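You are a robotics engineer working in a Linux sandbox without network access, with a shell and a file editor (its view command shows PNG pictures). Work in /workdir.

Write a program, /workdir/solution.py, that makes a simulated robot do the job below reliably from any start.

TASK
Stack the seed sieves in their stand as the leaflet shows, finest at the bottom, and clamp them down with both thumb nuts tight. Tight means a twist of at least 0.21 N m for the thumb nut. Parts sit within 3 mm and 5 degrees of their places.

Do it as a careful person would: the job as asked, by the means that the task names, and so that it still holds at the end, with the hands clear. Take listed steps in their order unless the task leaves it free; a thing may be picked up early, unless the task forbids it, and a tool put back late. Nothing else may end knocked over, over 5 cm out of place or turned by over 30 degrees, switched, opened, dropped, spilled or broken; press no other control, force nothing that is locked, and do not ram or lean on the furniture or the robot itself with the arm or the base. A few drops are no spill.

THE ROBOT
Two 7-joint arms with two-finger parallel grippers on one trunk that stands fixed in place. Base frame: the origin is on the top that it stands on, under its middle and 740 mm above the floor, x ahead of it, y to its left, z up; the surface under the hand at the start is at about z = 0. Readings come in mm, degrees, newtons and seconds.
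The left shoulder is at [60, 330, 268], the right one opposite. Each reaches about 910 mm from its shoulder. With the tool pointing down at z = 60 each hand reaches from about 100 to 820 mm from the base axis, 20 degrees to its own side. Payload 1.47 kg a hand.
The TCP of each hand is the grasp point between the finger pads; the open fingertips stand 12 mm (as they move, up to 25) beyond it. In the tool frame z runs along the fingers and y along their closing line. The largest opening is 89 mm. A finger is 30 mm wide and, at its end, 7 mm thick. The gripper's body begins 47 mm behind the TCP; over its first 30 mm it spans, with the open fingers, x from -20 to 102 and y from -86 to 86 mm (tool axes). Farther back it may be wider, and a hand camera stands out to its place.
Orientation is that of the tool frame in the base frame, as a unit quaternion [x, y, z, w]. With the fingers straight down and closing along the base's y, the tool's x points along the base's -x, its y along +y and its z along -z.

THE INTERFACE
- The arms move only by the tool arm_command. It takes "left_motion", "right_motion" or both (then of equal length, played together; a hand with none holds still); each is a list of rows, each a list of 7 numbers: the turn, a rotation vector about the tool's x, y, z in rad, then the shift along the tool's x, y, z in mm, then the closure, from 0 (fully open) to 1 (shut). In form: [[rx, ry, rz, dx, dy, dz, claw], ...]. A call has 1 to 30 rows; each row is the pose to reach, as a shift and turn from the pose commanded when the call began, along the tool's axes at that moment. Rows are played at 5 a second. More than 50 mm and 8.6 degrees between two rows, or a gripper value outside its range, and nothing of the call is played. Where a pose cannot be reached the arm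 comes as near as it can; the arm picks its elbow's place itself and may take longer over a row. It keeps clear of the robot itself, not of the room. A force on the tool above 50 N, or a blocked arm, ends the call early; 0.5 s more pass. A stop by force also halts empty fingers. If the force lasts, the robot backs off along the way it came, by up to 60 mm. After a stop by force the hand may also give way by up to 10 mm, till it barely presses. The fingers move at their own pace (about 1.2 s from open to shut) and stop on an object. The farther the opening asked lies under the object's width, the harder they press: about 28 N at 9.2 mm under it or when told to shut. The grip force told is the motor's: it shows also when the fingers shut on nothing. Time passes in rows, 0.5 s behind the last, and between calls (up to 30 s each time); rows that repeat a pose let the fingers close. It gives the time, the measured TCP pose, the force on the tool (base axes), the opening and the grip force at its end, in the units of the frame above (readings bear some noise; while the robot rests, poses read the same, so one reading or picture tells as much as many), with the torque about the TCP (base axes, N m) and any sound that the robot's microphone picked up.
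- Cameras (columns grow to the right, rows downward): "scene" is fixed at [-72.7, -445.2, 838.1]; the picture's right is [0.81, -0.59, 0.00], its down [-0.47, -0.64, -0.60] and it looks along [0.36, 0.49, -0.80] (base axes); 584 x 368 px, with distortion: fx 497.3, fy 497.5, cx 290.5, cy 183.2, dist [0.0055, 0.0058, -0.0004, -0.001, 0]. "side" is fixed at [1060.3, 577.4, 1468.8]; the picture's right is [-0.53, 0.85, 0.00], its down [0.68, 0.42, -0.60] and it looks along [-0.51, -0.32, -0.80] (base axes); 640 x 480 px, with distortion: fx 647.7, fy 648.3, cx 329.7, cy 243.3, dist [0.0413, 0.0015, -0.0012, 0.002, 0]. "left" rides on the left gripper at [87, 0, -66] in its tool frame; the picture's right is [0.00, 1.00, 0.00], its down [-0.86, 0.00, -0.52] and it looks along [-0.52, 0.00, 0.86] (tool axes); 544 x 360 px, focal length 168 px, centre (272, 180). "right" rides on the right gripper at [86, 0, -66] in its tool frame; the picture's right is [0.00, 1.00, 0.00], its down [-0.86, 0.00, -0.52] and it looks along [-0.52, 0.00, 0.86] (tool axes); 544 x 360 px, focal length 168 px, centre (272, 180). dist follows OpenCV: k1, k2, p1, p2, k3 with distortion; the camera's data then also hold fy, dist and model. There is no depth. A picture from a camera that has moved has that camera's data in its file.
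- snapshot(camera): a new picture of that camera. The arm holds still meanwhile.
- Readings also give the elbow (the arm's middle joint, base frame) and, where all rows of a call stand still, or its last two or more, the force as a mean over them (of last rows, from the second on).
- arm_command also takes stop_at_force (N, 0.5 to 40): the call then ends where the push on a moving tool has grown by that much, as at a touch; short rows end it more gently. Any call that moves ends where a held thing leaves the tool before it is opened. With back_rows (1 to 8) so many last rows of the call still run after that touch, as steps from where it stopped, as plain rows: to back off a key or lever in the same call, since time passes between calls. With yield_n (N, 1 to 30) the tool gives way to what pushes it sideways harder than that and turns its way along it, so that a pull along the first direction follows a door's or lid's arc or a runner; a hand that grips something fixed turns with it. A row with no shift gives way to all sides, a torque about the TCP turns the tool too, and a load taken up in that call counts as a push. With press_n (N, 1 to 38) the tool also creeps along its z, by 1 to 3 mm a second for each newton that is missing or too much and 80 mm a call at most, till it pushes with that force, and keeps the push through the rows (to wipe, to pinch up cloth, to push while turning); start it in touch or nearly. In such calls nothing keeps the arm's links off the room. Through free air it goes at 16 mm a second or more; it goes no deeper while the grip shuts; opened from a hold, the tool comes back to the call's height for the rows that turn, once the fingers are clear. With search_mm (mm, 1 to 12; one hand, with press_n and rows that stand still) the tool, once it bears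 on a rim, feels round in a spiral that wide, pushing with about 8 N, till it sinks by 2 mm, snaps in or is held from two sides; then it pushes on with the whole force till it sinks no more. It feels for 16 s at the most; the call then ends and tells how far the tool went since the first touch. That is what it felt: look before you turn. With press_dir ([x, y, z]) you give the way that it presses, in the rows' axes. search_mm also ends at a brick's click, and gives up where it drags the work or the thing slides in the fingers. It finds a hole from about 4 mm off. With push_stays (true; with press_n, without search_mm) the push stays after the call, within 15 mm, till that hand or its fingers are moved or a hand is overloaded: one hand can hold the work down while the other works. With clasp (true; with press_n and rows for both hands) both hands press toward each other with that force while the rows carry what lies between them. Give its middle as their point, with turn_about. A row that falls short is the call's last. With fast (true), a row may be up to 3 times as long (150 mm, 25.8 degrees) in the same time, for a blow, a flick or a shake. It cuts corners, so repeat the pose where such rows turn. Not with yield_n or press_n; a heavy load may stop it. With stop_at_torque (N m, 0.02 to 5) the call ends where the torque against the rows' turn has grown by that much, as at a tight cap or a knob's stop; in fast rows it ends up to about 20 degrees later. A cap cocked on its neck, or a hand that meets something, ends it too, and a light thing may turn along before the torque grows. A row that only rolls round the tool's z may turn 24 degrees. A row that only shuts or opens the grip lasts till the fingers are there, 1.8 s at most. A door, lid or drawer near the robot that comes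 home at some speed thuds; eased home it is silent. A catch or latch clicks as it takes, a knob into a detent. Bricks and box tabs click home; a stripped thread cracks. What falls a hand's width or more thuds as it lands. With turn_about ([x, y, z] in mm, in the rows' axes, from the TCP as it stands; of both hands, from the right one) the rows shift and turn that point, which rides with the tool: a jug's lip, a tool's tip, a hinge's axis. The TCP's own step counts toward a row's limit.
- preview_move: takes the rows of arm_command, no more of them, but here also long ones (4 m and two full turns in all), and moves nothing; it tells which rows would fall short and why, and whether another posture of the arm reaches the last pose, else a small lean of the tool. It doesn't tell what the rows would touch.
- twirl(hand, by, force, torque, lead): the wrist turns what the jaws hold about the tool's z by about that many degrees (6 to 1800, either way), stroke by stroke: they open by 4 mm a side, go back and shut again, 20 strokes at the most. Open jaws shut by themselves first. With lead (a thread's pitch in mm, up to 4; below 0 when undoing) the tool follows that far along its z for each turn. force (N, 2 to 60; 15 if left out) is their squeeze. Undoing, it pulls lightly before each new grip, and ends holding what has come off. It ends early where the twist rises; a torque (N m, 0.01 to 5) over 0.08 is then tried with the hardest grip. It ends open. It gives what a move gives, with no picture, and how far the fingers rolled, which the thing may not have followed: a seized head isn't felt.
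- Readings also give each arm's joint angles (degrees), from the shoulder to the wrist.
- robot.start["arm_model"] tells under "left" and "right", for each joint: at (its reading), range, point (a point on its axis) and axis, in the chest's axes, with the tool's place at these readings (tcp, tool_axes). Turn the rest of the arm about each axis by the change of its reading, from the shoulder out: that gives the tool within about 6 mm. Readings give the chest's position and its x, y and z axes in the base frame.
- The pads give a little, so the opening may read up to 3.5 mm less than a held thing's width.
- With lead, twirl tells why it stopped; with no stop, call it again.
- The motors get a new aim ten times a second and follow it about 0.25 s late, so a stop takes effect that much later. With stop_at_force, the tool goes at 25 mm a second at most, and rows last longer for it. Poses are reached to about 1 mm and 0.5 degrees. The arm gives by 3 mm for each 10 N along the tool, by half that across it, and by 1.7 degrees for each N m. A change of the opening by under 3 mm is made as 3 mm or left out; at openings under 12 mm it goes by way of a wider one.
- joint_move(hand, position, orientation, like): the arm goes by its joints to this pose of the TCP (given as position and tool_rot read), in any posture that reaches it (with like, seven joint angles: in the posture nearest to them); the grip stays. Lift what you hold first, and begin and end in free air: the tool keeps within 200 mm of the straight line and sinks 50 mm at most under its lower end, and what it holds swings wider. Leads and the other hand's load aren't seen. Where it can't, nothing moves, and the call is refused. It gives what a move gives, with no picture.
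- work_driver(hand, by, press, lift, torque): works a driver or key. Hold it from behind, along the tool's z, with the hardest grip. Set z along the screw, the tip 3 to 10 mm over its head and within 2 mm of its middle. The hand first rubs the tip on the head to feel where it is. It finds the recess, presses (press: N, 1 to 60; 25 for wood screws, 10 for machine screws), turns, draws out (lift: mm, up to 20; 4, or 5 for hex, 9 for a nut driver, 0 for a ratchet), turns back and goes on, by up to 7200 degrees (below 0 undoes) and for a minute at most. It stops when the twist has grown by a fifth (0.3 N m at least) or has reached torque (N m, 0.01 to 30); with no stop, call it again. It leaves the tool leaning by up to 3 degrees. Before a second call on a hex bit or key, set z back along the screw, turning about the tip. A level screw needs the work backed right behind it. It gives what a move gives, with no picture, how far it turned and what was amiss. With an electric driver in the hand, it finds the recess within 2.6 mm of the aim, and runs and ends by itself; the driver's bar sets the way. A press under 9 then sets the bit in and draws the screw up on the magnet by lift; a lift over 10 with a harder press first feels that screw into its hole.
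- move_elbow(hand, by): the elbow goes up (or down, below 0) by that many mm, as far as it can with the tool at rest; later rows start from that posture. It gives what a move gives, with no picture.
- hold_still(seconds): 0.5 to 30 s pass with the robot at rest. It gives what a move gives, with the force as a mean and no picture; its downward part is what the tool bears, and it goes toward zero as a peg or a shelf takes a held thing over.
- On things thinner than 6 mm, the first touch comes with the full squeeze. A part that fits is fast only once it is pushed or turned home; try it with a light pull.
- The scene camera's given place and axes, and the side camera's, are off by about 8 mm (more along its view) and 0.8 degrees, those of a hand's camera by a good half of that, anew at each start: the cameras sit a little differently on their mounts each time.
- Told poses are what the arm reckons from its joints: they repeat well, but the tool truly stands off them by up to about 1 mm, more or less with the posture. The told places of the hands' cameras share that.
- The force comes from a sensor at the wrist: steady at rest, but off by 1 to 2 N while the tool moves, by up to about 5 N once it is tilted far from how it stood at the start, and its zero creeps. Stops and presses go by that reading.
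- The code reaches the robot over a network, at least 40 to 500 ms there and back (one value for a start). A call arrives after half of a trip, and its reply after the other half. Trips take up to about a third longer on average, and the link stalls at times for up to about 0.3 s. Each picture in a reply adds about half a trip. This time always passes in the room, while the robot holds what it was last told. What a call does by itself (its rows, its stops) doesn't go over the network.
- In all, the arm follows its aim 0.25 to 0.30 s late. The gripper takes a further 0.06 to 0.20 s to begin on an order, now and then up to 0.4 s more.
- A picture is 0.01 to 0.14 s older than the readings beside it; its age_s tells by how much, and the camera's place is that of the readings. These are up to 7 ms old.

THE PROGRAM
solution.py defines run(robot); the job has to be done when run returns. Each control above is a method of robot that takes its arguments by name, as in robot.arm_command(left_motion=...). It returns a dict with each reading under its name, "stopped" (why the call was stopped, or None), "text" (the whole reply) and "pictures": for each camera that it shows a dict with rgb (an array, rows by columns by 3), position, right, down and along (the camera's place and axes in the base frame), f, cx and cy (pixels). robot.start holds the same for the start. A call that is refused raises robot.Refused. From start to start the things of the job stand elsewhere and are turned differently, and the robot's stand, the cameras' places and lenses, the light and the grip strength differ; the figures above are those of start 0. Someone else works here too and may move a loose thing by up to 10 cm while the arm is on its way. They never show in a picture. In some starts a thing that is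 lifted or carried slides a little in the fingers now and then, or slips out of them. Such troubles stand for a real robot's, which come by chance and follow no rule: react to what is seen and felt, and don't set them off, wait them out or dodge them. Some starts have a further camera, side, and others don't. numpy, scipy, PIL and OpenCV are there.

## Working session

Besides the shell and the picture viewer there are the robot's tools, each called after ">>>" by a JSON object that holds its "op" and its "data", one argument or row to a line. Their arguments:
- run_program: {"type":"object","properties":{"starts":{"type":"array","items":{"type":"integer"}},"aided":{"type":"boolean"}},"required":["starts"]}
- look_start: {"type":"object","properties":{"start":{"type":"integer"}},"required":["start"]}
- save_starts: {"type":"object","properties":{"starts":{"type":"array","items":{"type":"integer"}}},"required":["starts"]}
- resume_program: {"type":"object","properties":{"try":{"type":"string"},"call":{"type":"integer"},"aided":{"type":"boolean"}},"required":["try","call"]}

Start 0 reads:
time: 0.0
left_position: [446.8, 120.0, 269.3]
left_tool_rot: [0.0, 1.0, 0.0, 0.0]
left_ft_force: [0.0, 0.0, 0.0]
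left_torque: [0.0, 0.0, 0.0]
left_opening: 88.9
left_grip_force: 0.1
left_joint angles: [40.7, -7.2, -11.6, 117.8, -1.5, 69.2, -150.3]
left_elbow: [78.0, 328.8, 565.1]
right_position: [430.4, -169.3, 283.3]
right_tool_rot: [0.0, 1.0, 0.0, 0.0]
right_ft_force: [0.0, 0.0, 0.0]
right_torque: [0.0, 0.0, 0.0]
right_opening: 88.9
right_grip_force: 0.1
right_joint angles: [82.5, -24.2, -50.3, 122.1, -19.1, 74.8, -139.9]
right_elbow: [88.0, -423.9, 549.0]
chest position: [0.1, 0.1, 268.1]
chest axes: [[1.0, -0.0002, 0.0], [0.0002, 1.0, 0.0], [0.0, 0.0, 1.0]]
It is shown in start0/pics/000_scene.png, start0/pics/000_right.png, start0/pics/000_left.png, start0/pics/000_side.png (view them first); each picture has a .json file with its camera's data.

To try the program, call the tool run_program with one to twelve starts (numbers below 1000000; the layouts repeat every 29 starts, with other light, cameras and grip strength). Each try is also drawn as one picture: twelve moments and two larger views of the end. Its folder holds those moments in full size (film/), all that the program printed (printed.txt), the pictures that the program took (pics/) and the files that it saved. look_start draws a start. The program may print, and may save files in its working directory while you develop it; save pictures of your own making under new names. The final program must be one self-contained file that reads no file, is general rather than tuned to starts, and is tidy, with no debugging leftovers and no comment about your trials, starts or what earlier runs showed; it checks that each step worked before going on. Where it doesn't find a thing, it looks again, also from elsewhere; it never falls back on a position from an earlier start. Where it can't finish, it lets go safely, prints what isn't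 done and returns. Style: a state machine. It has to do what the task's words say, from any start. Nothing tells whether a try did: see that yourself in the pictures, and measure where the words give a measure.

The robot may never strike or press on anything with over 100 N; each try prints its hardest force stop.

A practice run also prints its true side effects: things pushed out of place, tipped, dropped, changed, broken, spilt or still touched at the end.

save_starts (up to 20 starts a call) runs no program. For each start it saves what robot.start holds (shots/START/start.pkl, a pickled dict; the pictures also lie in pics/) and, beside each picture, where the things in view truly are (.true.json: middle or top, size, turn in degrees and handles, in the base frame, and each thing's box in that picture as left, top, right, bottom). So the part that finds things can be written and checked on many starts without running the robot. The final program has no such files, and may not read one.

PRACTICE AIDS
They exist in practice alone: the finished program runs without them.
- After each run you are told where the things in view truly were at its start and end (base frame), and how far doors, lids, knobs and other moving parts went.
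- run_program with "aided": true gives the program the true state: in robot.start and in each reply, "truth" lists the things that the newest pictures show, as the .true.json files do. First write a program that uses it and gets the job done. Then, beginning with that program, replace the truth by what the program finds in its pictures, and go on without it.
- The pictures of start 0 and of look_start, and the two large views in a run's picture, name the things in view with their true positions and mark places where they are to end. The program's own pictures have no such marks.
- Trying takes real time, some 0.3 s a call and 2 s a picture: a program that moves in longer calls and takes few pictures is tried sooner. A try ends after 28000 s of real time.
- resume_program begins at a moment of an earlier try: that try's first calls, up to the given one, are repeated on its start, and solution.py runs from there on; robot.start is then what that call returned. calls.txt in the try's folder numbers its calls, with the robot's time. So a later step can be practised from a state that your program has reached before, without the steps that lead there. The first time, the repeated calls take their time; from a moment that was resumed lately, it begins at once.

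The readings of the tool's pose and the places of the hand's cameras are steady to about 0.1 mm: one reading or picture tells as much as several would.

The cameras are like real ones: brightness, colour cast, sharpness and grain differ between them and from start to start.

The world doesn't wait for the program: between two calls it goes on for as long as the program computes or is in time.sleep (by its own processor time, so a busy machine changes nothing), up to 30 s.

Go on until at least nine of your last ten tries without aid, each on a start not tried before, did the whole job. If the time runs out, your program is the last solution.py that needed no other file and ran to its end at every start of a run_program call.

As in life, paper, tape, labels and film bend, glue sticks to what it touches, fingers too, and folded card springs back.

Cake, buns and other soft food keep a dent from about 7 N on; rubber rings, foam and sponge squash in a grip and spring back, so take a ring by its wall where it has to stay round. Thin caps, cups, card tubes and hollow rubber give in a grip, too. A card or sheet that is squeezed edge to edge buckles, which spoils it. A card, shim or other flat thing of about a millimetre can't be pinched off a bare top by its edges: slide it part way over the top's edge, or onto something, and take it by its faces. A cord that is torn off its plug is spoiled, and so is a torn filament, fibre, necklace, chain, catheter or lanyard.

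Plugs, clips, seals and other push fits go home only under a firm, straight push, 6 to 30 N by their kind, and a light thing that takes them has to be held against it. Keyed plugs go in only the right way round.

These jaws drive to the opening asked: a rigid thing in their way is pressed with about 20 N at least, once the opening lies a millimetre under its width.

```bash
cd /workdir; ls -laR . | head -60; cat start0/pics/*.json | head -150; nproc; python3 -V
```

```text
.:
total 16
drwxr-xr-x  4 agent agent 4096 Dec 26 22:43 .
drwxr-xr-x 22 root  root  4096 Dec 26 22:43 ..
drwxr-xr-x  2 agent agent 4096 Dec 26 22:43 pics
drwxr-xr-x  3 agent agent 4096 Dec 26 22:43 start0

./pics:
total 8
drwxr-xr-x 2 agent agent 4096 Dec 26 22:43 .
drwxr-xr-x 4 agent agent 4096 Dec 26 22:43 ..

./start0:
total 12
drwxr-xr-x 3 agent agent 4096 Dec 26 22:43 .
drwxr-xr-x 4 agent agent 4096 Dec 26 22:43 ..
drwxr-xr-x 2 agent agent 4096 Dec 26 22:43 pics

./start0/pics:
total 1328
drwxr-xr-x 2 agent agent   4096 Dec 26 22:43 .
drwxr-xr-x 3 agent agent   4096 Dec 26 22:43 ..
-rw-r--r-- 1 agent agent    192 Jan  1  1970 000_left.json
-rw-r--r-- 1 agent agent 255185 Jan  1  1970 000_left.png
-rw-r--r-- 1 agent agent    192 Jan  1  1970 000_right.json
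-rw-r--r-- 1 agent agent 249749 Jan  1  1970 000_right.png
-rw-r--r-- 1 agent agent    272 Jan  1  1970 000_scene.json
-rw-r--r-- 1 agent agent 337880 Jan  1  1970 000_scene.png
-rw-r--r-- 1 agent agent    274 Jan  1  1970 000_side.json
-rw-r--r-- 1 agent agent 486177 Jan  1  1970 000_side.png
{"position": [360.6, 120.5, 336.2], "right": [-0.0001, 1.0, -0.0011], "down": [0.856, 0.0007, 0.5171], "along": [0.5171, -0.0009, -0.856], "f": 168.1, "cx": 272.0, "cy": 180.0, "age_s": 0.114}{"position": [345.1, -169.6, 349.8], "right": [0.0003, 1.0, -0.0004], "down": [0.8558, -0.0, 0.5173], "along": [0.5173, -0.0005, -0.8558], "f": 168.1, "cx": 272.0, "cy": 180.0, "age_s": 0.119}{"position": [-72.7, -445.2, 838.1], "right": [0.8074, -0.59, 0.0], "down": [-0.4701, -0.6433, -0.6043], "along": [0.3566, 0.4879, -0.7968], "f": 497.3, "cx": 290.5, "cy": 183.2, "fy": 497.5, "dist": [0.0055, 0.0058, -0.0004, -0.001, 0], "model": "radial", "age_s": 0.102}{"position": [1060.3, 577.4, 1468.8], "right": [-0.5286, 0.8489, 0.0], "down": [0.6799, 0.4233, -0.5988], "along": [-0.5083, -0.3165, -0.8009], "f": 647.7, "cx": 329.7, "cy": 243.3, "fy": 648.3, "dist": [0.0413, 0.0015, -0.0012, 0.002, 0], "model": "radial", "age_s": 0.089}2
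Python 3.13.15
```

View /workdir/start0/pics/000_scene.png

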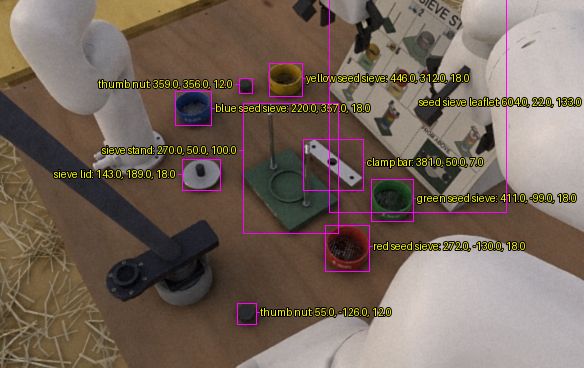

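View /workdir/start0/pics/000_right.png

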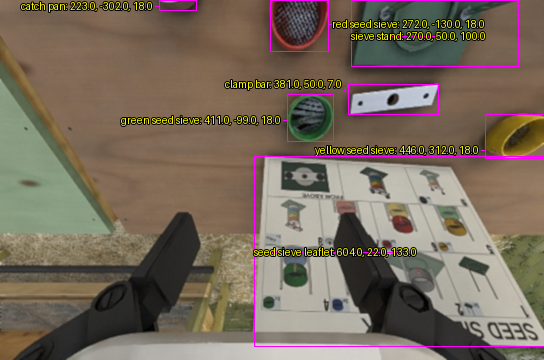

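View /workdir/start0/pics/000_left.png

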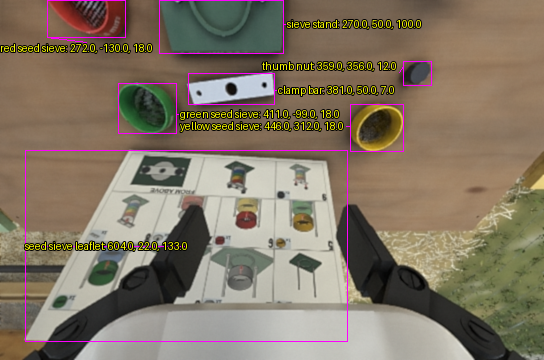

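View /workdir/start0/pics/000_side.png

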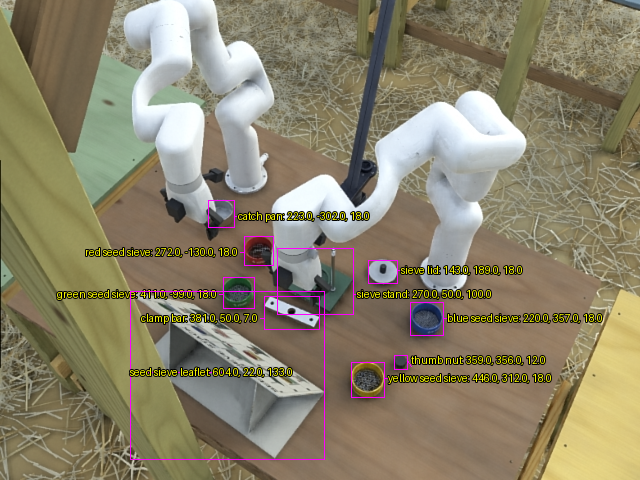

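>>> {"op": "save_starts", "data": {
  "starts": [0,1,2,3,4,5,6,7,8,9,10,11,12,13,14,15,16,17,18,19]
}}

```text
shots/0: start.pkl, pics/000_scene.true.json, pics/000_right.true.json, pics/000_left.true.json, pics/000_side.true.json
shots/1: start.pkl, pics/000_scene.true.json, pics/000_right.true.json, pics/000_left.true.json, pics/000_side.true.json
shots/2: start.pkl, pics/000_scene.true.json, pics/000_right.true.json, pics/000_left.true.json, pics/000_side.true.json
shots/3: start.pkl, pics/000_scene.true.json, pics/000_right.true.json, pics/000_left.true.json, pics/000_side.true.json
shots/4: start.pkl, pics/000_scene.true.json, pics/000_right.true.json, pics/000_left.true.json, pics/000_side.true.json
shots/5: start.pkl, pics/000_scene.true.json, pics/000_right.true.json, pics/000_left.true.json, pics/000_side.true.json
shots/6: start.pkl, pics/000_scene.true.json, pics/000_right.true.json, pics/000_left.true.json, pics/000_side.true.json
shots/7: start.pkl, pics/000_scene.true.json, pics/000_right.true.json, pics/000_left.true.json, pics/000_side.true.json
shots/8: start.pkl, pics/000_scene.true.json, pics/000_right.true.json, pics/000_left.true.json, pics/000_side.true.json
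shots/9: start.pkl, pics/000_scene.true.json, pics/000_right.true.json, pics/000_left.true.json, pics/000_side.true.json
shots/10: start.pkl, pics/000_scene.true.json, pics/000_right.true.json, pics/000_left.true.json, pics/000_side.true.json
shots/11: start.pkl, pics/000_scene.true.json, pics/000_right.true.json, pics/000_left.true.json, pics/000_side.true.json
shots/12: start.pkl, pics/000_scene.true.json, pics/000_right.true.json, pics/000_left.true.json, pics/000_side.true.json
shots/13: start.pkl, pics/000_scene.true.json, pics/000_right.true.json, pics/000_left.true.json, pics/000_side.true.json
shots/14: start.pkl, pics/000_scene.true.json, pics/000_right.true.json, pics/000_left.true.json, pics/000_side.true.json
shots/15: start.pkl, pics/000_scene.true.json, pics/000_right.true.json, pics/000_left.true.json, pics/000_side.true.json
shots/16: start.pkl, pics/000_scene.true.json, pics/000_right.true.json, pics/000_left.true.json, pics/000_side.true.json
shots/17: start.pkl, pics/000_scene.true.json, pics/000_right.true.json, pics/000_left.true.json, pics/000_side.true.json
shots/18: start.pkl, pics/000_scene.true.json, pics/000_right.true.json, pics/000_left.true.json, pics/000_side.true.json
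shots/19: start.pkl, pics/000_scene.true.json, pics/000_right.true.json, pics/000_left.true.json, pics/000_side.true.json
```

>>> {"op": "look_start", "data": {
  "start": 1
}}

```text
time: 0.0
left_position: [437.8, 148.3, 257.4]
left_tool_rot: [0.0, 1.0, 0.0, -0.001]
left_ft_force: [0.0, 0.0, 0.0]
left_torque: [0.0, 0.0, 0.0]
left_opening: 88.8
left_grip_force: 0.0
left_joint angles: [39.7, -10.9, -13.1, 123.4, -2.6, 67.3, -152.2]
left_elbow: [64.2, 342.0, 564.9]
right_position: [421.9, -190.6, 303.3]
right_tool_rot: [0.001, 1.0, 0.0, 0.001]
right_ft_force: [0.0, 0.0, 0.0]
right_torque: [0.0, 0.0, 0.0]
right_opening: 88.8
right_grip_force: 0.0
right_joint angles: [82.2, -29.9, -48.9, 121.6, -22.5, 79.9, -138.4]
right_elbow: [83.0, -451.1, 538.9]
chest position: [0.1, -0.1, 267.8]
chest axes: [[1.0, -0.0002, 0.0], [0.0002, 1.0, 0.0], [0.0, 0.0, 1.0]]
pictures: runs/002_start1/pics/000_scene.png, runs/002_start1/pics/000_right.png, runs/002_start1/pics/000_left.png, runs/002_start1/pics/000_side.png
```

>>> {"op": "save_starts", "data": {
  "starts": [20,21,22,23,24,25,26,27,28,29,30,31,32,33,34,35,36,37,38,39]
}}

```text
shots/20: start.pkl, pics/000_scene.true.json, pics/000_right.true.json, pics/000_left.true.json, pics/000_side.true.json
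shots/21: start.pkl, pics/000_scene.true.json, pics/000_right.true.json, pics/000_left.true.json, pics/000_side.true.json
shots/22: start.pkl, pics/000_scene.true.json, pics/000_right.true.json, pics/000_left.true.json, pics/000_side.true.json
shots/23: start.pkl, pics/000_scene.true.json, pics/000_right.true.json, pics/000_left.true.json, pics/000_side.true.json
shots/24: start.pkl, pics/000_scene.true.json, pics/000_right.true.json, pics/000_left.true.json, pics/000_side.true.json
shots/25: start.pkl, pics/000_scene.true.json, pics/000_right.true.json, pics/000_left.true.json, pics/000_side.true.json
shots/26: start.pkl, pics/000_scene.true.json, pics/000_right.true.json, pics/000_left.true.json, pics/000_side.true.json
shots/27: start.pkl, pics/000_scene.true.json, pics/000_right.true.json, pics/000_left.true.json, pics/000_side.true.json
shots/28: start.pkl, pics/000_scene.true.json, pics/000_right.true.json, pics/000_left.true.json, pics/000_side.true.json
shots/29: start.pkl, pics/000_scene.true.json, pics/000_right.true.json, pics/000_left.true.json, pics/000_side.true.json
shots/30: start.pkl, pics/000_scene.true.json, pics/000_right.true.json, pics/000_left.true.json, pics/000_side.true.json
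shots/31: start.pkl, pics/000_scene.true.json, pics/000_right.true.json, pics/000_left.true.json, pics/000_side.true.json
shots/32: start.pkl, pics/000_scene.true.json, pics/000_right.true.json, pics/000_left.true.json, pics/000_side.true.json
shots/33: start.pkl, pics/000_scene.true.json, pics/000_right.true.json, pics/000_left.true.json, pics/000_side.true.json
shots/34: start.pkl, pics/000_scene.true.json, pics/000_right.true.json, pics/000_left.true.json, pics/000_side.true.json
shots/35: start.pkl, pics/000_scene.true.json, pics/000_right.true.json, pics/000_left.true.json, pics/000_side.true.json
shots/36: start.pkl, pics/000_scene.true.json, pics/000_right.true.json, pics/000_left.true.json, pics/000_side.true.json
shots/37: start.pkl, pics/000_scene.true.json, pics/000_right.true.json, pics/000_left.true.json, pics/000_side.true.json
shots/38: start.pkl, pics/000_scene.true.json, pics/000_right.true.json, pics/000_left.true.json, pics/000_side.true.json
shots/39: start.pkl, pics/000_scene.true.json, pics/000_right.true.json, pics/000_left.true.json, pics/000_side.true.json
```

```bash
cd /workdir; ls shots/0 shots/0/pics; cat shots/0/pics/000_scene.true.json; echo; python3 -c "
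import pickle
s=pickle.load(open('shots/0/start.pkl','rb'))
for k,v in s.items():
    if k!='pictures': print(k, ':', v)
for k,v in s['pictures'].items(): print(k, {a:(b if a!='rgb' else b.shape) for a,b in v.items()})
"; pip list 2>/dev/null
```

```text
shots/0:
pics
start.pkl

shots/0/pics:
000_left.json
000_left.png
000_left.true.json
000_right.json
000_right.png
000_right.true.json
000_scene.json
000_scene.png
000_scene.true.json
000_side.json
000_side.png
000_side.true.json
{"time_s": 0.0, "things": [{"name": "catch pan", "centre": [223.0, -302.0, 18.0], "size": [78.0, 78.0, 36.0], "yaw": 163.0, "tilt": 0, "foot_top_z": [0.0, 36.0]}, {"name": "blue seed sieve", "centre": [220.0, 357.0, 18.0], "size": [78.0, 78.0, 36.0], "yaw": -31.0, "tilt": 0, "foot_top_z": [0.0, 36.0], "box": [175, 91, 211, 125]}, {"name": "green seed sieve", "centre": [411.0, -99.0, 18.0], "size": [78.0, 78.0, 36.0], "yaw": -44.0, "tilt": 0, "foot_top_z": [0.0, 36.0], "box": [371, 179, 413, 221]}, {"name": "yellow seed sieve", "centre": [446.0, 312.0, 18.0], "size": [78.0, 78.0, 36.0], "yaw": 69.0, "tilt": 0, "foot_top_z": [0.0, 36.0], "box": [269, 63, 302, 96]}, {"name": "red seed sieve", "centre": [272.0, -130.0, 18.0], "size": [78.0, 78.0, 36.0], "yaw": -56.0, "tilt": 0, "foot_top_z": [0.0, 36.0], "box": [325, 225, 369, 271]}, {"name": "sieve lid", "centre": [143.0, 189.0, 18.0], "size": [78.0, 78.0, 35.0], "yaw": 20.0, "tilt": 0, "foot_top_z": [0.0, 35.0], "box": [182, 159, 220, 190]}, {"name": "clamp bar", "centre": [381.0, 50.0, 7.0], "size": [144.0, 32.0, 14.0], "yaw": -84.0, "tilt": 0, "foot_top_z": [0.0, 14.0], "box": [303, 139, 363, 190]}, {"name": "thumb nut", "centre": [55.0, -126.0, 12.0], "size": [32.0, 32.0, 23.0], "yaw": 141.0, "tilt": 0, "foot_top_z": [0.0, 23.0], "box": [237, 303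, 256, 324]}, {"name": "thumb nut", "centre": [359.0, 356.0, 12.0], "size": [32.0, 32.0, 23.0], "yaw": -163.0, "tilt": 0, "foot_top_z": [0.0, 23.0], "box": [239, 78, 252, 93]}, {"name": "seed sieve leaflet", "centre": [604.0, 22.0, 133.0], "size": [420.0, 193.0, 265.0], "yaw": -94.0, "tilt": 0, "foot_top_z": [0.0, 265.0], "box": [329, -6, 506, 212]}, {"name": "sieve stand", "centre": [270.0, 50.0, 100.0], "size": [170.0, 120.0, 200.0], "yaw": -90.0, "tilt": 0, "foot_top_z": [0.0, 200.0], "box": [243, 103, 338, 233]}]}
stopped : None
text : time: 0.0
left_position: [446.8, 120.0, 269.3]
left_tool_rot: [0.0, 1.0, 0.0, 0.0]
left_ft_force: [0.0, 0.0, 0.0]
left_torque: [0.0, 0.0, 0.0]
left_opening: 88.9
left_grip_force: 0.1
left_joint angles: [40.7, -7.2, -11.6, 117.8, -1.5, 69.2, -150.3]
left_elbow: [78.0, 328.8, 565.1]
right_position: [430.4, -169.3, 283.3]
right_tool_rot: [0.0, 1.0, 0.0, 0.0]
right_ft_force: [0.0, 0.0, 0.0]
right_torque: [0.0, 0.0, 0.0]
right_opening: 88.9
right_grip_force: 0.1
right_joint angles: [82.5, -24.2, -50.3, 122.1, -19.1, 74.8, -139.9]
right_elbow: [88.0, -423.9, 549.0]
chest position: [0.1, 0.1, 268.1]
chest axes: [[1.0, -0.0002, 0.0], [0.0002, 1.0, 0.0], [0.0, 0.0, 1.0]]
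time : 0.0
left_position : [446.8, 120.0, 269.3]
left_tool_rot : [0.0, 1.0, 0.0, 0.0]
left_ft_force : [0.0, 0.0, 0.0]
left_torque : [0.0, 0.0, 0.0]
left_opening : 88.9
left_grip_force : 0.1
left_joint angles : [40.7, -7.2, -11.6, 117.8, -1.5, 69.2, -150.3]
left_elbow : [78.0, 328.8, 565.1]
right_position : [430.4, -169.3, 283.3]
right_tool_rot : [0.0, 1.0, 0.0, 0.0]
right_ft_force : [0.0, 0.0, 0.0]
right_torque : [0.0, 0.0, 0.0]
right_opening : 88.9
right_grip_force : 0.1
right_joint angles : [82.5, -24.2, -50.3, 122.1, -19.1, 74.8, -139.9]
right_elbow : [88.0, -423.9, 549.0]
chest position : [0.1, 0.1, 268.1]
chest axes : [[1.0, -0.0002, 0.0], [0.0002, 1.0, 0.0], [0.0, 0.0, 1.0]]
arm_model : {'left': {'at': [40.74, -7.17, -11.64, 117.8, -1.52, 69.24, -150.27], 'range': [[-175.0, 175.0], [-116.0, 118.0], [-175.0, 175.0], [-3.0, 181.0], [-175.0, 175.0], [-95.0, 178.0], [-175.0, 175.0]], 'point': [[60.0, 330.0, 0.0], [60.0, 330.0, 0.0], [32.3, 353.9, 290.7], [77.9, 328.6, 297.2], [380.8, 157.9, 248.1], [380.8, 157.9, 248.1], [446.8, 120.2, 151.1]], 'axis': [[0.0, 0.0, -1.0], [0.6527, 0.7576, 0.0], [0.0945, -0.0815, -0.9922], [0.4876, 0.8727, -0.0252], [-0.8119, 0.4638, 0.3546], [0.4959, 0.8684, -0.0004], [0.0003, 0.0003, 1.0]], 'slides': [False, False, False, False, False, False, False], 'tcp': [446.7, 120.2, 1.3], 'tool_axes': [[-1.0, 0.0001, 0.0003], [0.0001, 1.0, -0.0003], [-0.0003, -0.0003, -1.0]]}, 'right': {'at': [82.52, -24.21, -50.26, 122.05, -19.08, 74.82, -139.92], 'range': [[-175.0, 175.0], [-116.0, 118.0], [-175.0, 175.0], [-3.0, 181.0], [-175.0, 175.0], [-95.0, 178.0], [-175.0, 175.0]], 'point': [[60.0, -330.0, 0.0], [60.0, -330.0, 0.0], [44.4, -449.1, 267.3], [88.4, -424.0, 281.0], [372.4, -218.4, 262.0], [372.4, -218.4, 262.0], [430.6, -169.5, 165.0]], 'axis':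 [[0.0, 0.0, 1.0], [-0.9915, 0.1301, 0.0], [-0.0534, -0.4066, 0.912], [-0.5426, 0.7786, 0.3154], [0.7388, 0.6209, -0.2619], [-0.6434, 0.7655, -0.0001], [0.0001, 0.0, -1.0]], 'slides': [False, False, False, False, False, False, False], 'tcp': [430.6, -169.5, 15.2], 'tool_axes': [[-1.0, 0.0005, -0.0001], [0.0005, 1.0, 0.0], [0.0001, 0.0, -1.0]]}}
scene {'position': array([ -72.7, -445.2,  838.1]), 'right': array([ 0.8074, -0.59  ,  0.    ]), 'down': array([-0.4701, -0.6433, -0.6043]), 'along': array([ 0.3566,  0.4879, -0.7968]), 'f': 497.3, 'cx': 290.5, 'cy': 183.2, 'fy': 497.5, 'dist': array([ 0.0055,  0.0058, -0.0004, -0.001 ,  0.    ]), 'model': 'radial', 'age_s': 0.102, 'rgb': (368, 584, 3)}
right {'position': array([ 345.1, -169.6,  349.8]), 'right': array([ 3.e-04,  1.e+00, -4.e-04]), 'down': array([ 0.8558, -0.    ,  0.5173]), 'along': array([ 5.173e-01, -5.000e-04, -8.558e-01]), 'f': 168.1, 'cx': 272.0, 'cy': 180.0, 'age_s': 0.119, 'rgb': (360, 544, 3)}
left {'position': array([360.6, 120.5, 336.2]), 'right': array([-1.0e-04,  1.0e+00, -1.1e-03]), 'down': array([8.560e-01, 7.000e-04, 5.171e-01]), 'along': array([ 0.5171, -0.0009, -0.856 ]), 'f': 168.1, 'cx': 272.0, 'cy': 180.0, 'age_s': 0.114, 'rgb': (360, 544, 3)}
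side {'position': array([1060.3,  577.4, 1468.8]), 'right': array([-0.5286,  0.8489,  0.    ]), 'down': array([ 0.6799,  0.4233, -0.5988]), 'along': array([-0.5083, -0.3165, -0.8009]), 'f': 647.7, 'cx': 329.7, 'cy': 243.3, 'fy': 648.3, 'dist': array([ 0.0413,  0.0015, -0.0012,  0.002 ,  0.    ]), 'model': 'radial', 'age_s': 0.089, 'rgb': (480, 640, 3)}
```

```bash
cd /workdir; cat > summ.py <<'E'
import json,glob,pickle
for s in range(40):
    th={}
    for f in glob.glob(f'shots/{s}/pics/*.true.json'):
        for t in json.load(open(f))['things']:
            th[(t['name'],tuple(t['centre']))]=t
    st=pickle.load(open(f'shots/{s}/start.pkl','rb'))
    print(s, list(st['pictures']), st['left_position'], st['right_position'], st['chest position'])
    print('   ', '; '.join(f"{k[0].replace(' seed sieve','').replace('seed sieve ','').replace('sieve ','')} {int(k[1][0])},{int(k[1][1])}"+(f" yaw{int(t['yaw'])}" if k[0] in('clamp bar','sieve stand','seed sieve leaflet') else '') for k,t in sorted(th.items())))
    sz={(k[0],tuple(t['size'])) for k,t in th.items()}
    if s==0: sz0=sz
    if sz-sz0: print('    SIZES', sz-sz0)
E
python3 summ.py; python3 -c "import numpy,scipy,cv2,PIL;print(numpy.__version__,scipy.__version__,cv2.__version__,PIL.__version__)"; python3 -c "import mujoco" ; python3 -c "import torch"; python3 -c "import sklearn"; python3 -c "import matplotlib"; free -g; which gcc
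```

```text
0 ['scene', 'right', 'left', 'side'] [446.8, 120.0, 269.3] [430.4, -169.3, 283.3] [0.1, 0.1, 268.1]
    blue 220,357; catch pan 223,-302; clamp bar 381,50 yaw-84; green 411,-99; red 272,-130; leaflet 604,22 yaw-94; lid 143,189; stand 270,50 yaw-90; thumb nut 55,-126; thumb nut 359,356; yellow 446,312
1 ['scene', 'right', 'left', 'side'] [437.8, 148.3, 257.4] [421.9, -190.6, 303.3] [0.1, -0.1, 267.8]
    blue 233,282; catch pan 339,-347; clamp bar 125,100 yaw145; green 357,-150; red 106,-84; leaflet 632,18 yaw-96; lid 454,69; stand 320,50 yaw-90; thumb nut 81,-220; thumb nut 343,400; yellow 426,235
2 ['scene', 'right', 'left', 'side'] [449.7, 108.4, 248.8] [373.2, -274.4, 322.8] [0.1, 0.0, 268.1]
    blue 325,195; catch pan 444,-311; clamp bar 188,135 yaw-128; green 411,-166; red 225,-198; leaflet 711,40 yaw-92; lid 523,-51; stand 370,0 yaw-90; thumb nut 120,-204; thumb nut 428,259; yellow 539,134
3 ['scene', 'right', 'left', 'side'] [453.3, 94.6, 270.8] [413.9, -206.4, 313.9] [-0.1, 0.1, 267.9]
    blue 290,356; catch pan 220,-173; clamp bar 204,-17 yaw102; green 517,-107; red 347,-154; leaflet 717,27 yaw-92; lid 207,193; stand 370,0 yaw-90; thumb nut 443,-265; thumb nut 525,213; yellow 539,47
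4 ['scene', 'right', 'left', 'side'] [403.3, 226.9, 324.3] [354.7, -166.1, 337.3] [0.0, -0.1, 267.9]
    blue 304,309; catch pan 481,-235; clamp bar 203,119 yaw-178; green 418,-73; red 193,-100; leaflet 674,207 yaw-83; lid 481,382; stand 370,100 yaw-90; thumb nut 394,-155; thumb nut 513,288; yellow 417,251
5 ['scene', 'right', 'left', 'side'] [406.3, 221.5, 282.0] [374.0, -115.9, 297.5] [0.0, 0.1, 267.9]
    blue 333,423; catch pan 519,-193; clamp bar 207,95 yaw-39; green 431,-69; red 230,-32; leaflet 608,157 yaw-88; lid 182,236; stand 370,100 yaw-90; thumb nut 270,275; thumb nut 348,-280; yellow 381,253
6 ['scene', 'right', 'left', 'side'] [462.2, -19.9, 264.3] [492.2, -404.8, 294.1] [0.0, -0.0, 267.9]
    blue 294,171; catch pan 173,-406; clamp bar 480,-120 yaw-63; green 425,-260; red 148,-197; leaflet 639,-4 yaw-90; lid 163,18; stand 320,-50 yaw-90; thumb nut 351,-357; thumb nut 359,323; yellow 438,133
7 ['scene', 'right', 'left', 'side'] [462.3, 24.9, 297.4] [441.2, -483.7, 345.0] [0.0, -0.0, 268.0]
    blue 350,265; catch pan 248,-401; clamp bar 183,-117 yaw85; green 454,-202; red 340,-216; leaflet 625,-148 yaw-93; lid 260,107; stand 370,-50 yaw-90; thumb nut 308,-306; thumb nut 424,216; yellow 396,119
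8 ['scene', 'right', 'left', 'side'] [458.2, 64.6, 347.3] [362.2, -288.7, 310.0] [-0.0, 0.1, 268.0]
    blue 156,194; catch pan 424,-334; clamp bar 137,-19 yaw-107; green 413,-161; red 291,-244; leaflet 668,-18 yaw-84; lid 340,161; stand 370,0 yaw-90; thumb nut 274,-365; thumb nut 323,332; yellow 466,189
9 ['scene', 'right', 'left', 'side'] [368.4, 133.3, 308.1] [333.2, -205.6, 355.3] [0.1, -0.0, 268.0]
    blue 305,375; catch pan 422,-267; clamp bar 212,48 yaw-84; green 387,-125; red 238,-165; leaflet 644,-27 yaw-92; lid 232,215; stand 320,50 yaw-90; thumb nut 132,-197; thumb nut 400,288; yellow 460,155
10 ['scene', 'right', 'left', 'side'] [388.6, 49.8, 307.9] [416.2, -334.5, 284.7] [-0.0, -0.0, 267.9]
    blue 216,193; catch pan 470,-423; clamp bar 502,-178 yaw90; green 357,-258; red 134,-141; leaflet 688,-103 yaw-98; lid 137,73; stand 370,-50 yaw-90; thumb nut 232,-238; thumb nut 397,276; yellow 470,110
11 ['scene', 'right', 'left', 'side'] [434.3, 160.3, 272.7] [420.0, -195.9, 284.9] [0.1, 0.1, 267.8]
    blue 316,223; catch pan 434,-341; clamp bar 169,135 yaw174; green 440,-210; red 293,-211; leaflet 647,-112 yaw-82; lid 116,-141; stand 320,0 yaw-90; thumb nut 71,-224; thumb nut 484,343; yellow 436,156
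12 ['scene', 'right', 'left', 'side'] [441.3, 139.4, 292.7] [371.2, -125.4, 335.5] [0.2, -0.1, 268.0]
    blue 346,366; catch pan 217,-324; clamp bar 238,78 yaw-70; green 305,-104; red 112,32; leaflet 694,49 yaw-89; lid 205,218; stand 370,50 yaw-90; thumb nut 353,-201; thumb nut 551,274; yellow 460,230
13 ['scene', 'right', 'left', 'side'] [375.6, 270.6, 310.7] [511.0, -78.0, 270.3] [0.2, 0.1, 267.8]
    blue 224,390; catch pan 467,-221; clamp bar 145,205 yaw79; green 448,-59; red 337,-87; leaflet 642,196 yaw-94; lid 182,17; stand 370,100 yaw-90; thumb nut 253,-118; thumb nut 444,401; yellow 411,282
14 ['scene', 'right', 'left', 'side'] [462.8, -8.9, 287.5] [398.4, -381.3, 319.6] [-0.0, -0.1, 268.0]
    blue 298,296; catch pan 400,-376; clamp bar 204,-80 yaw-174; green 440,-254; red 219,-244; leaflet 649,-118 yaw-100; lid 191,111; stand 370,-100 yaw-90; thumb nut 264,-365; thumb nut 498,252; yellow 411,115
15 ['scene', 'right', 'left', 'side'] [456.0, 78.7, 275.4] [399.4, -233.7, 316.9] [0.1, -0.0, 268.0]
    blue 336,415; catch pan 487,-316; clamp bar 154,-12 yaw150; green 511,-159; red 155,-133; leaflet 715,12 yaw-88; lid 313,198; stand 370,0 yaw-90; thumb nut 304,-193; thumb nut 310,337; yellow 467,241
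16 ['scene', 'right', 'left', 'side'] [445.9, 125.9, 273.5] [364.9, -141.1, 325.5] [-0.2, -0.0, 268.0]
    blue 299,318; catch pan 505,-27; clamp bar 146,-17 yaw-42; green 507,-198; red 375,-237; leaflet 702,79 yaw-99; lid 199,133; stand 370,0 yaw-90; thumb nut 237,-181; thumb nut 503,312; yellow 383,184
17 ['scene', 'right', 'left', 'side'] [444.9, 128.4, 277.2] [368.6, -279.8, 336.8] [0.1, -0.0, 267.9]
    blue 437,403; catch pan 530,-341; clamp bar 139,-37 yaw57; green 508,-162; red 207,-210; leaflet 696,13 yaw-95; lid 233,152; stand 370,0 yaw-90; thumb nut 313,-297; thumb nut 507,297; yellow 410,176
18 ['scene', 'right', 'left', 'side'] [430.5, 170.6, 280.5] [405.0, -224.7, 322.6] [-0.0, 0.0, 268.0]
    blue 193,386; catch pan 392,-325; clamp bar 136,25 yaw-119; green 394,-103; red 262,-195; leaflet 629,104 yaw-102; lid 155,216; stand 320,50 yaw-90; thumb nut 290,-299; thumb nut 376,397; yellow 325,243
19 ['scene', 'right', 'left', 'side'] [431.2, 168.8, 247.7] [393.6, -243.8, 278.1] [0.0, -0.1, 267.9]
    blue 331,292; catch pan 422,-277; clamp bar 521,-84 yaw65; green 350,-136; red 186,-9; leaflet 687,51 yaw-88; lid 103,179; stand 370,50 yaw-90; thumb nut 149,-159; thumb nut 370,193; yellow 497,133
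20 ['scene', 'right', 'left', 'side'] [380.3, 92.4, 326.9] [395.9, -240.0, 297.2] [0.0, 0.0, 268.0]
    blue 400,300; catch pan 502,-305; clamp bar 178,-8 yaw-56; green 506,-142; red 207,-153; leaflet 688,-36 yaw-94; lid 234,128; stand 370,-50 yaw-90; thumb nut 241,-345; thumb nut 458,184; yellow 365,167
21 ['scene', 'right', 'left', 'side'] [461.8, -35.9, 255.5] [423.1, -481.1, 286.5] [-0.1, 0.2, 268.2]
    blue 148,173; catch pan 285,-458; clamp bar 137,-70 yaw-156; green 386,-299; red 265,-288; leaflet 628,-95 yaw-97; lid 158,41; stand 320,-100 yaw-90; thumb nut 150,-166; thumb nut 310,60; yellow 444,135
22 ['scene', 'right', 'left', 'side'] [503.5, 69.8, 352.3] [367.9, -281.0, 322.3] [-0.1, -0.1, 267.8]
    blue 165,179; catch pan 441,-273; clamp bar 152,-14 yaw-108; green 506,-128; red 196,-261; leaflet 702,-61 yaw-88; lid 497,372; stand 370,0 yaw-90; thumb nut 282,-239; thumb nut 324,187; yellow 440,161
23 ['scene', 'right', 'left', 'side'] [445.9, 122.0, 279.2] [406.1, -221.5, 298.6] [-0.1, 0.1, 268.0]
    blue 268,297; catch pan 436,-324; clamp bar 158,-21 yaw-124; green 479,-164; red 297,-194; leaflet 667,69 yaw-84; lid 271,157; stand 370,0 yaw-90; thumb nut 198,-351; thumb nut 404,301; yellow 422,181
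24 ['scene', 'right', 'left', 'side'] [405.8, 223.0, 265.8] [445.6, -125.1, 270.7] [0.2, 0.1, 268.1]
    blue 247,436; catch pan 414,-292; clamp bar 100,203 yaw-46; green 434,-130; red 153,-94; leaflet 617,52 yaw-96; lid 155,27; stand 320,50 yaw-90; thumb nut 224,-293; thumb nut 352,327; yellow 328,217
25 ['scene', 'right', 'left', 'side'] [462.6, 1.9, 324.7] [444.4, -461.4, 296.1] [0.0, 0.1, 268.0]
    blue 200,264; catch pan 414,-387; clamp bar 156,35 yaw-145; green 374,-251; red 179,-191; leaflet 645,73 yaw-92; lid 297,119; stand 320,-50 yaw-90; thumb nut 278,-253; thumb nut 304,249; yellow 425,129
26 ['scene', 'right', 'left', 'side'] [372.2, 122.2, 343.9] [438.7, -267.6, 260.7] [0.1, -0.3, 268.2]
    blue 250,335; catch pan 461,-298; clamp bar 511,-77 yaw78; green 341,-173; red 217,-96; leaflet 682,15 yaw-88; lid 349,164; stand 370,0 yaw-90; thumb nut 311,-278; thumb nut 372,255; yellow 468,217
27 ['scene', 'right', 'left', 'side'] [349.8, 176.8, 343.6] [372.9, -119.3, 347.5] [-0.1, -0.0, 268.0]
    blue 401,433; catch pan 403,-212; clamp bar 167,55 yaw150; green 476,-82; red 176,-76; leaflet 694,56 yaw-80; lid 237,230; stand 370,100 yaw-90; thumb nut 310,-135; thumb nut 333,264; yellow 504,222
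28 ['scene', 'right', 'left', 'side'] [406.2, 221.3, 311.3] [432.3, -166.5, 287.7] [-0.1, 0.0, 268.0]
    blue 233,356; catch pan 407,-246; clamp bar 238,148 yaw119; green 514,-61; red 163,-25; leaflet 712,-9 yaw-85; lid 580,282; stand 370,50 yaw-90; thumb nut 193,-211; thumb nut 392,216; yellow 521,97
29 ['scene', 'right', 'left', 'side'] [374.4, 115.5, 306.3] [363.8, -144.5, 352.1] [-0.1, 0.1, 267.9]
    blue 220,357; catch pan 223,-302; clamp bar 381,50 yaw-84; green 411,-99; red 272,-130; leaflet 604,22 yaw-94; lid 143,189; stand 270,50 yaw-90; thumb nut 55,-126; thumb nut 359,356; yellow 446,312
30 ['scene', 'right', 'left', 'side'] [370.6, 126.7, 348.2] [363.2, -146.5, 330.8] [-0.0, 0.1, 268.0]
    blue 233,282; catch pan 339,-347; clamp bar 125,100 yaw145; green 357,-150; red 106,-84; leaflet 632,18 yaw-96; lid 454,69; stand 320,50 yaw-90; thumb nut 81,-220; thumb nut 343,400; yellow 426,235
31 ['scene', 'right', 'left', 'side'] [375.9, 109.6, 349.5] [427.3, -281.8, 252.9] [-0.1, 0.1, 268.1]
    blue 325,195; catch pan 444,-311; clamp bar 188,135 yaw-128; green 411,-166; red 225,-198; leaflet 711,40 yaw-92; lid 523,-51; stand 370,0 yaw-90; thumb nut 120,-204; thumb nut 428,259; yellow 539,134
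32 ['scene', 'right', 'left', 'side'] [370.9, 125.2, 320.3] [408.5, -217.5, 308.9] [0.1, 0.1, 268.1]
    blue 290,356; catch pan 220,-173; clamp bar 204,-17 yaw102; green 517,-107; red 347,-154; leaflet 717,27 yaw-92; lid 207,193; stand 370,0 yaw-90; thumb nut 443,-265; thumb nut 525,213; yellow 539,47
33 ['scene', 'right', 'left', 'side'] [341.9, 190.3, 349.3] [353.2, -168.8, 338.2] [-0.0, 0.0, 268.1]
    blue 304,309; catch pan 481,-235; clamp bar 203,119 yaw-178; green 418,-73; red 193,-100; leaflet 674,207 yaw-83; lid 481,382; stand 370,100 yaw-90; thumb nut 394,-155; thumb nut 513,288; yellow 417,251
34 ['scene', 'right', 'left', 'side'] [339.8, 194.5, 354.9] [381.3, -89.9, 319.6] [0.0, -0.1, 267.9]
    blue 333,423; catch pan 519,-193; clamp bar 207,95 yaw-39; green 431,-69; red 230,-32; leaflet 608,157 yaw-88; lid 182,236; stand 370,100 yaw-90; thumb nut 270,275; thumb nut 348,-280; yellow 381,253
35 ['scene', 'right', 'left', 'side'] [389.5, 41.1, 334.3] [413.4, -338.1, 262.4] [-0.0, 0.1, 268.0]
    blue 294,171; catch pan 173,-406; clamp bar 480,-120 yaw-63; green 425,-260; red 148,-197; leaflet 639,-4 yaw-90; lid 163,18; stand 320,-50 yaw-90; thumb nut 351,-357; thumb nut 359,323; yellow 438,133
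36 ['scene', 'right', 'left', 'side'] [389.6, 42.4, 292.5] [412.2, -476.2, 332.6] [-0.1, -0.1, 267.9]
    blue 350,265; catch pan 248,-401; clamp bar 183,-117 yaw85; green 454,-202; red 340,-216; leaflet 625,-148 yaw-93; lid 260,107; stand 370,-50 yaw-90; thumb nut 308,-306; thumb nut 424,216; yellow 396,120
37 ['scene', 'right', 'left', 'side'] [379.6, 95.9, 325.5] [389.1, -251.0, 342.9] [-0.0, 0.1, 268.0]
    blue 156,194; catch pan 424,-334; clamp bar 137,-19 yaw-107; green 413,-161; red 291,-244; leaflet 668,-18 yaw-84; lid 340,161; stand 370,0 yaw-90; thumb nut 274,-365; thumb nut 323,332; yellow 466,189
38 ['scene', 'right', 'left', 'side'] [361.1, 151.3, 326.1] [421.9, -190.7, 289.5] [0.1, -0.0, 267.9]
    blue 305,375; catch pan 422,-267; clamp bar 212,48 yaw-84; green 387,-125; red 238,-165; leaflet 644,-27 yaw-92; lid 232,215; stand 320,50 yaw-90; thumb nut 132,-197; thumb nut 400,288; yellow 460,155
39 ['scene', 'right', 'left', 'side'] [461.8, 28.5, 252.7] [366.1, -282.9, 351.6] [-0.1, -0.1, 267.9]
    blue 216,193; catch pan 470,-423; clamp bar 502,-178 yaw90; green 357,-258; red 134,-141; leaflet 688,-103 yaw-98; lid 137,73; stand 370,-50 yaw-90; thumb nut 232,-238; thumb nut 397,276; yellow 470,110
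2.3.5 1.16.1 4.12.0 12.3.0
               total        used        free      shared  buff/cache   available
Mem:               3           0           3           0           0           3
Swap:              0           0           0Traceback (most recent call last):
  File "<string>", line 1, in <module>
    import torch
ModuleNotFoundError: No module named 'torch'
Traceback (most recent call last):
  File "<string>", line 1, in <module>
    import sklearn
ModuleNotFoundError: No module named 'sklearn'
Traceback (most recent call last):
  File "<string>", line 1, in <module>
    import matplotlib
ModuleNotFoundError: No module named 'matplotlib'
which: no gcc in (/usr/local/sbin:/usr/local/bin:/usr/sbin:/usr/bin:/sbin:/bin)
```

```bash
cd /workdir; cat > mont.py <<'E'
import pickle,sys,numpy as np,cv2
def load(s): return pickle.load(open(f'shots/{s}/start.pkl','rb'))
def mont(ims,cols):
    h=max(i.shape[0] for i in ims); w=max(i.shape[1] for i in ims)
    rows=(len(ims)+cols-1)//cols
    M=np.zeros((rows*h,cols*w,3),np.uint8)
    for k,i in enumerate(ims):
        M[k//cols*h:k//cols*h+i.shape[0],k%cols*w:k%cols*w+i.shape[1]]=i
    return M
if __name__=='__main__':
    cam=sys.argv[1]; ss=[int(a) for a in sys.argv[2:]]
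    ims=[]
    for s in ss:
        i=load(s)['pictures'][cam]['rgb'].copy()
        cv2.putText(i,str(s),(5,20),0,0.7,(255,0,0),2); ims.append(i)
    cv2.imwrite('/tmp/m.png',mont(ims,3)[:,:,::-1])
E
python3 mont.py scene 1 2 3 4 5 6 7 8 9 10 11 29; cp /tmp/m.png /tmp/m1.png; python3 mont.py left 1 2 3 4 5 6 7 8 9 10 11 29
```

```text
(no output)
```

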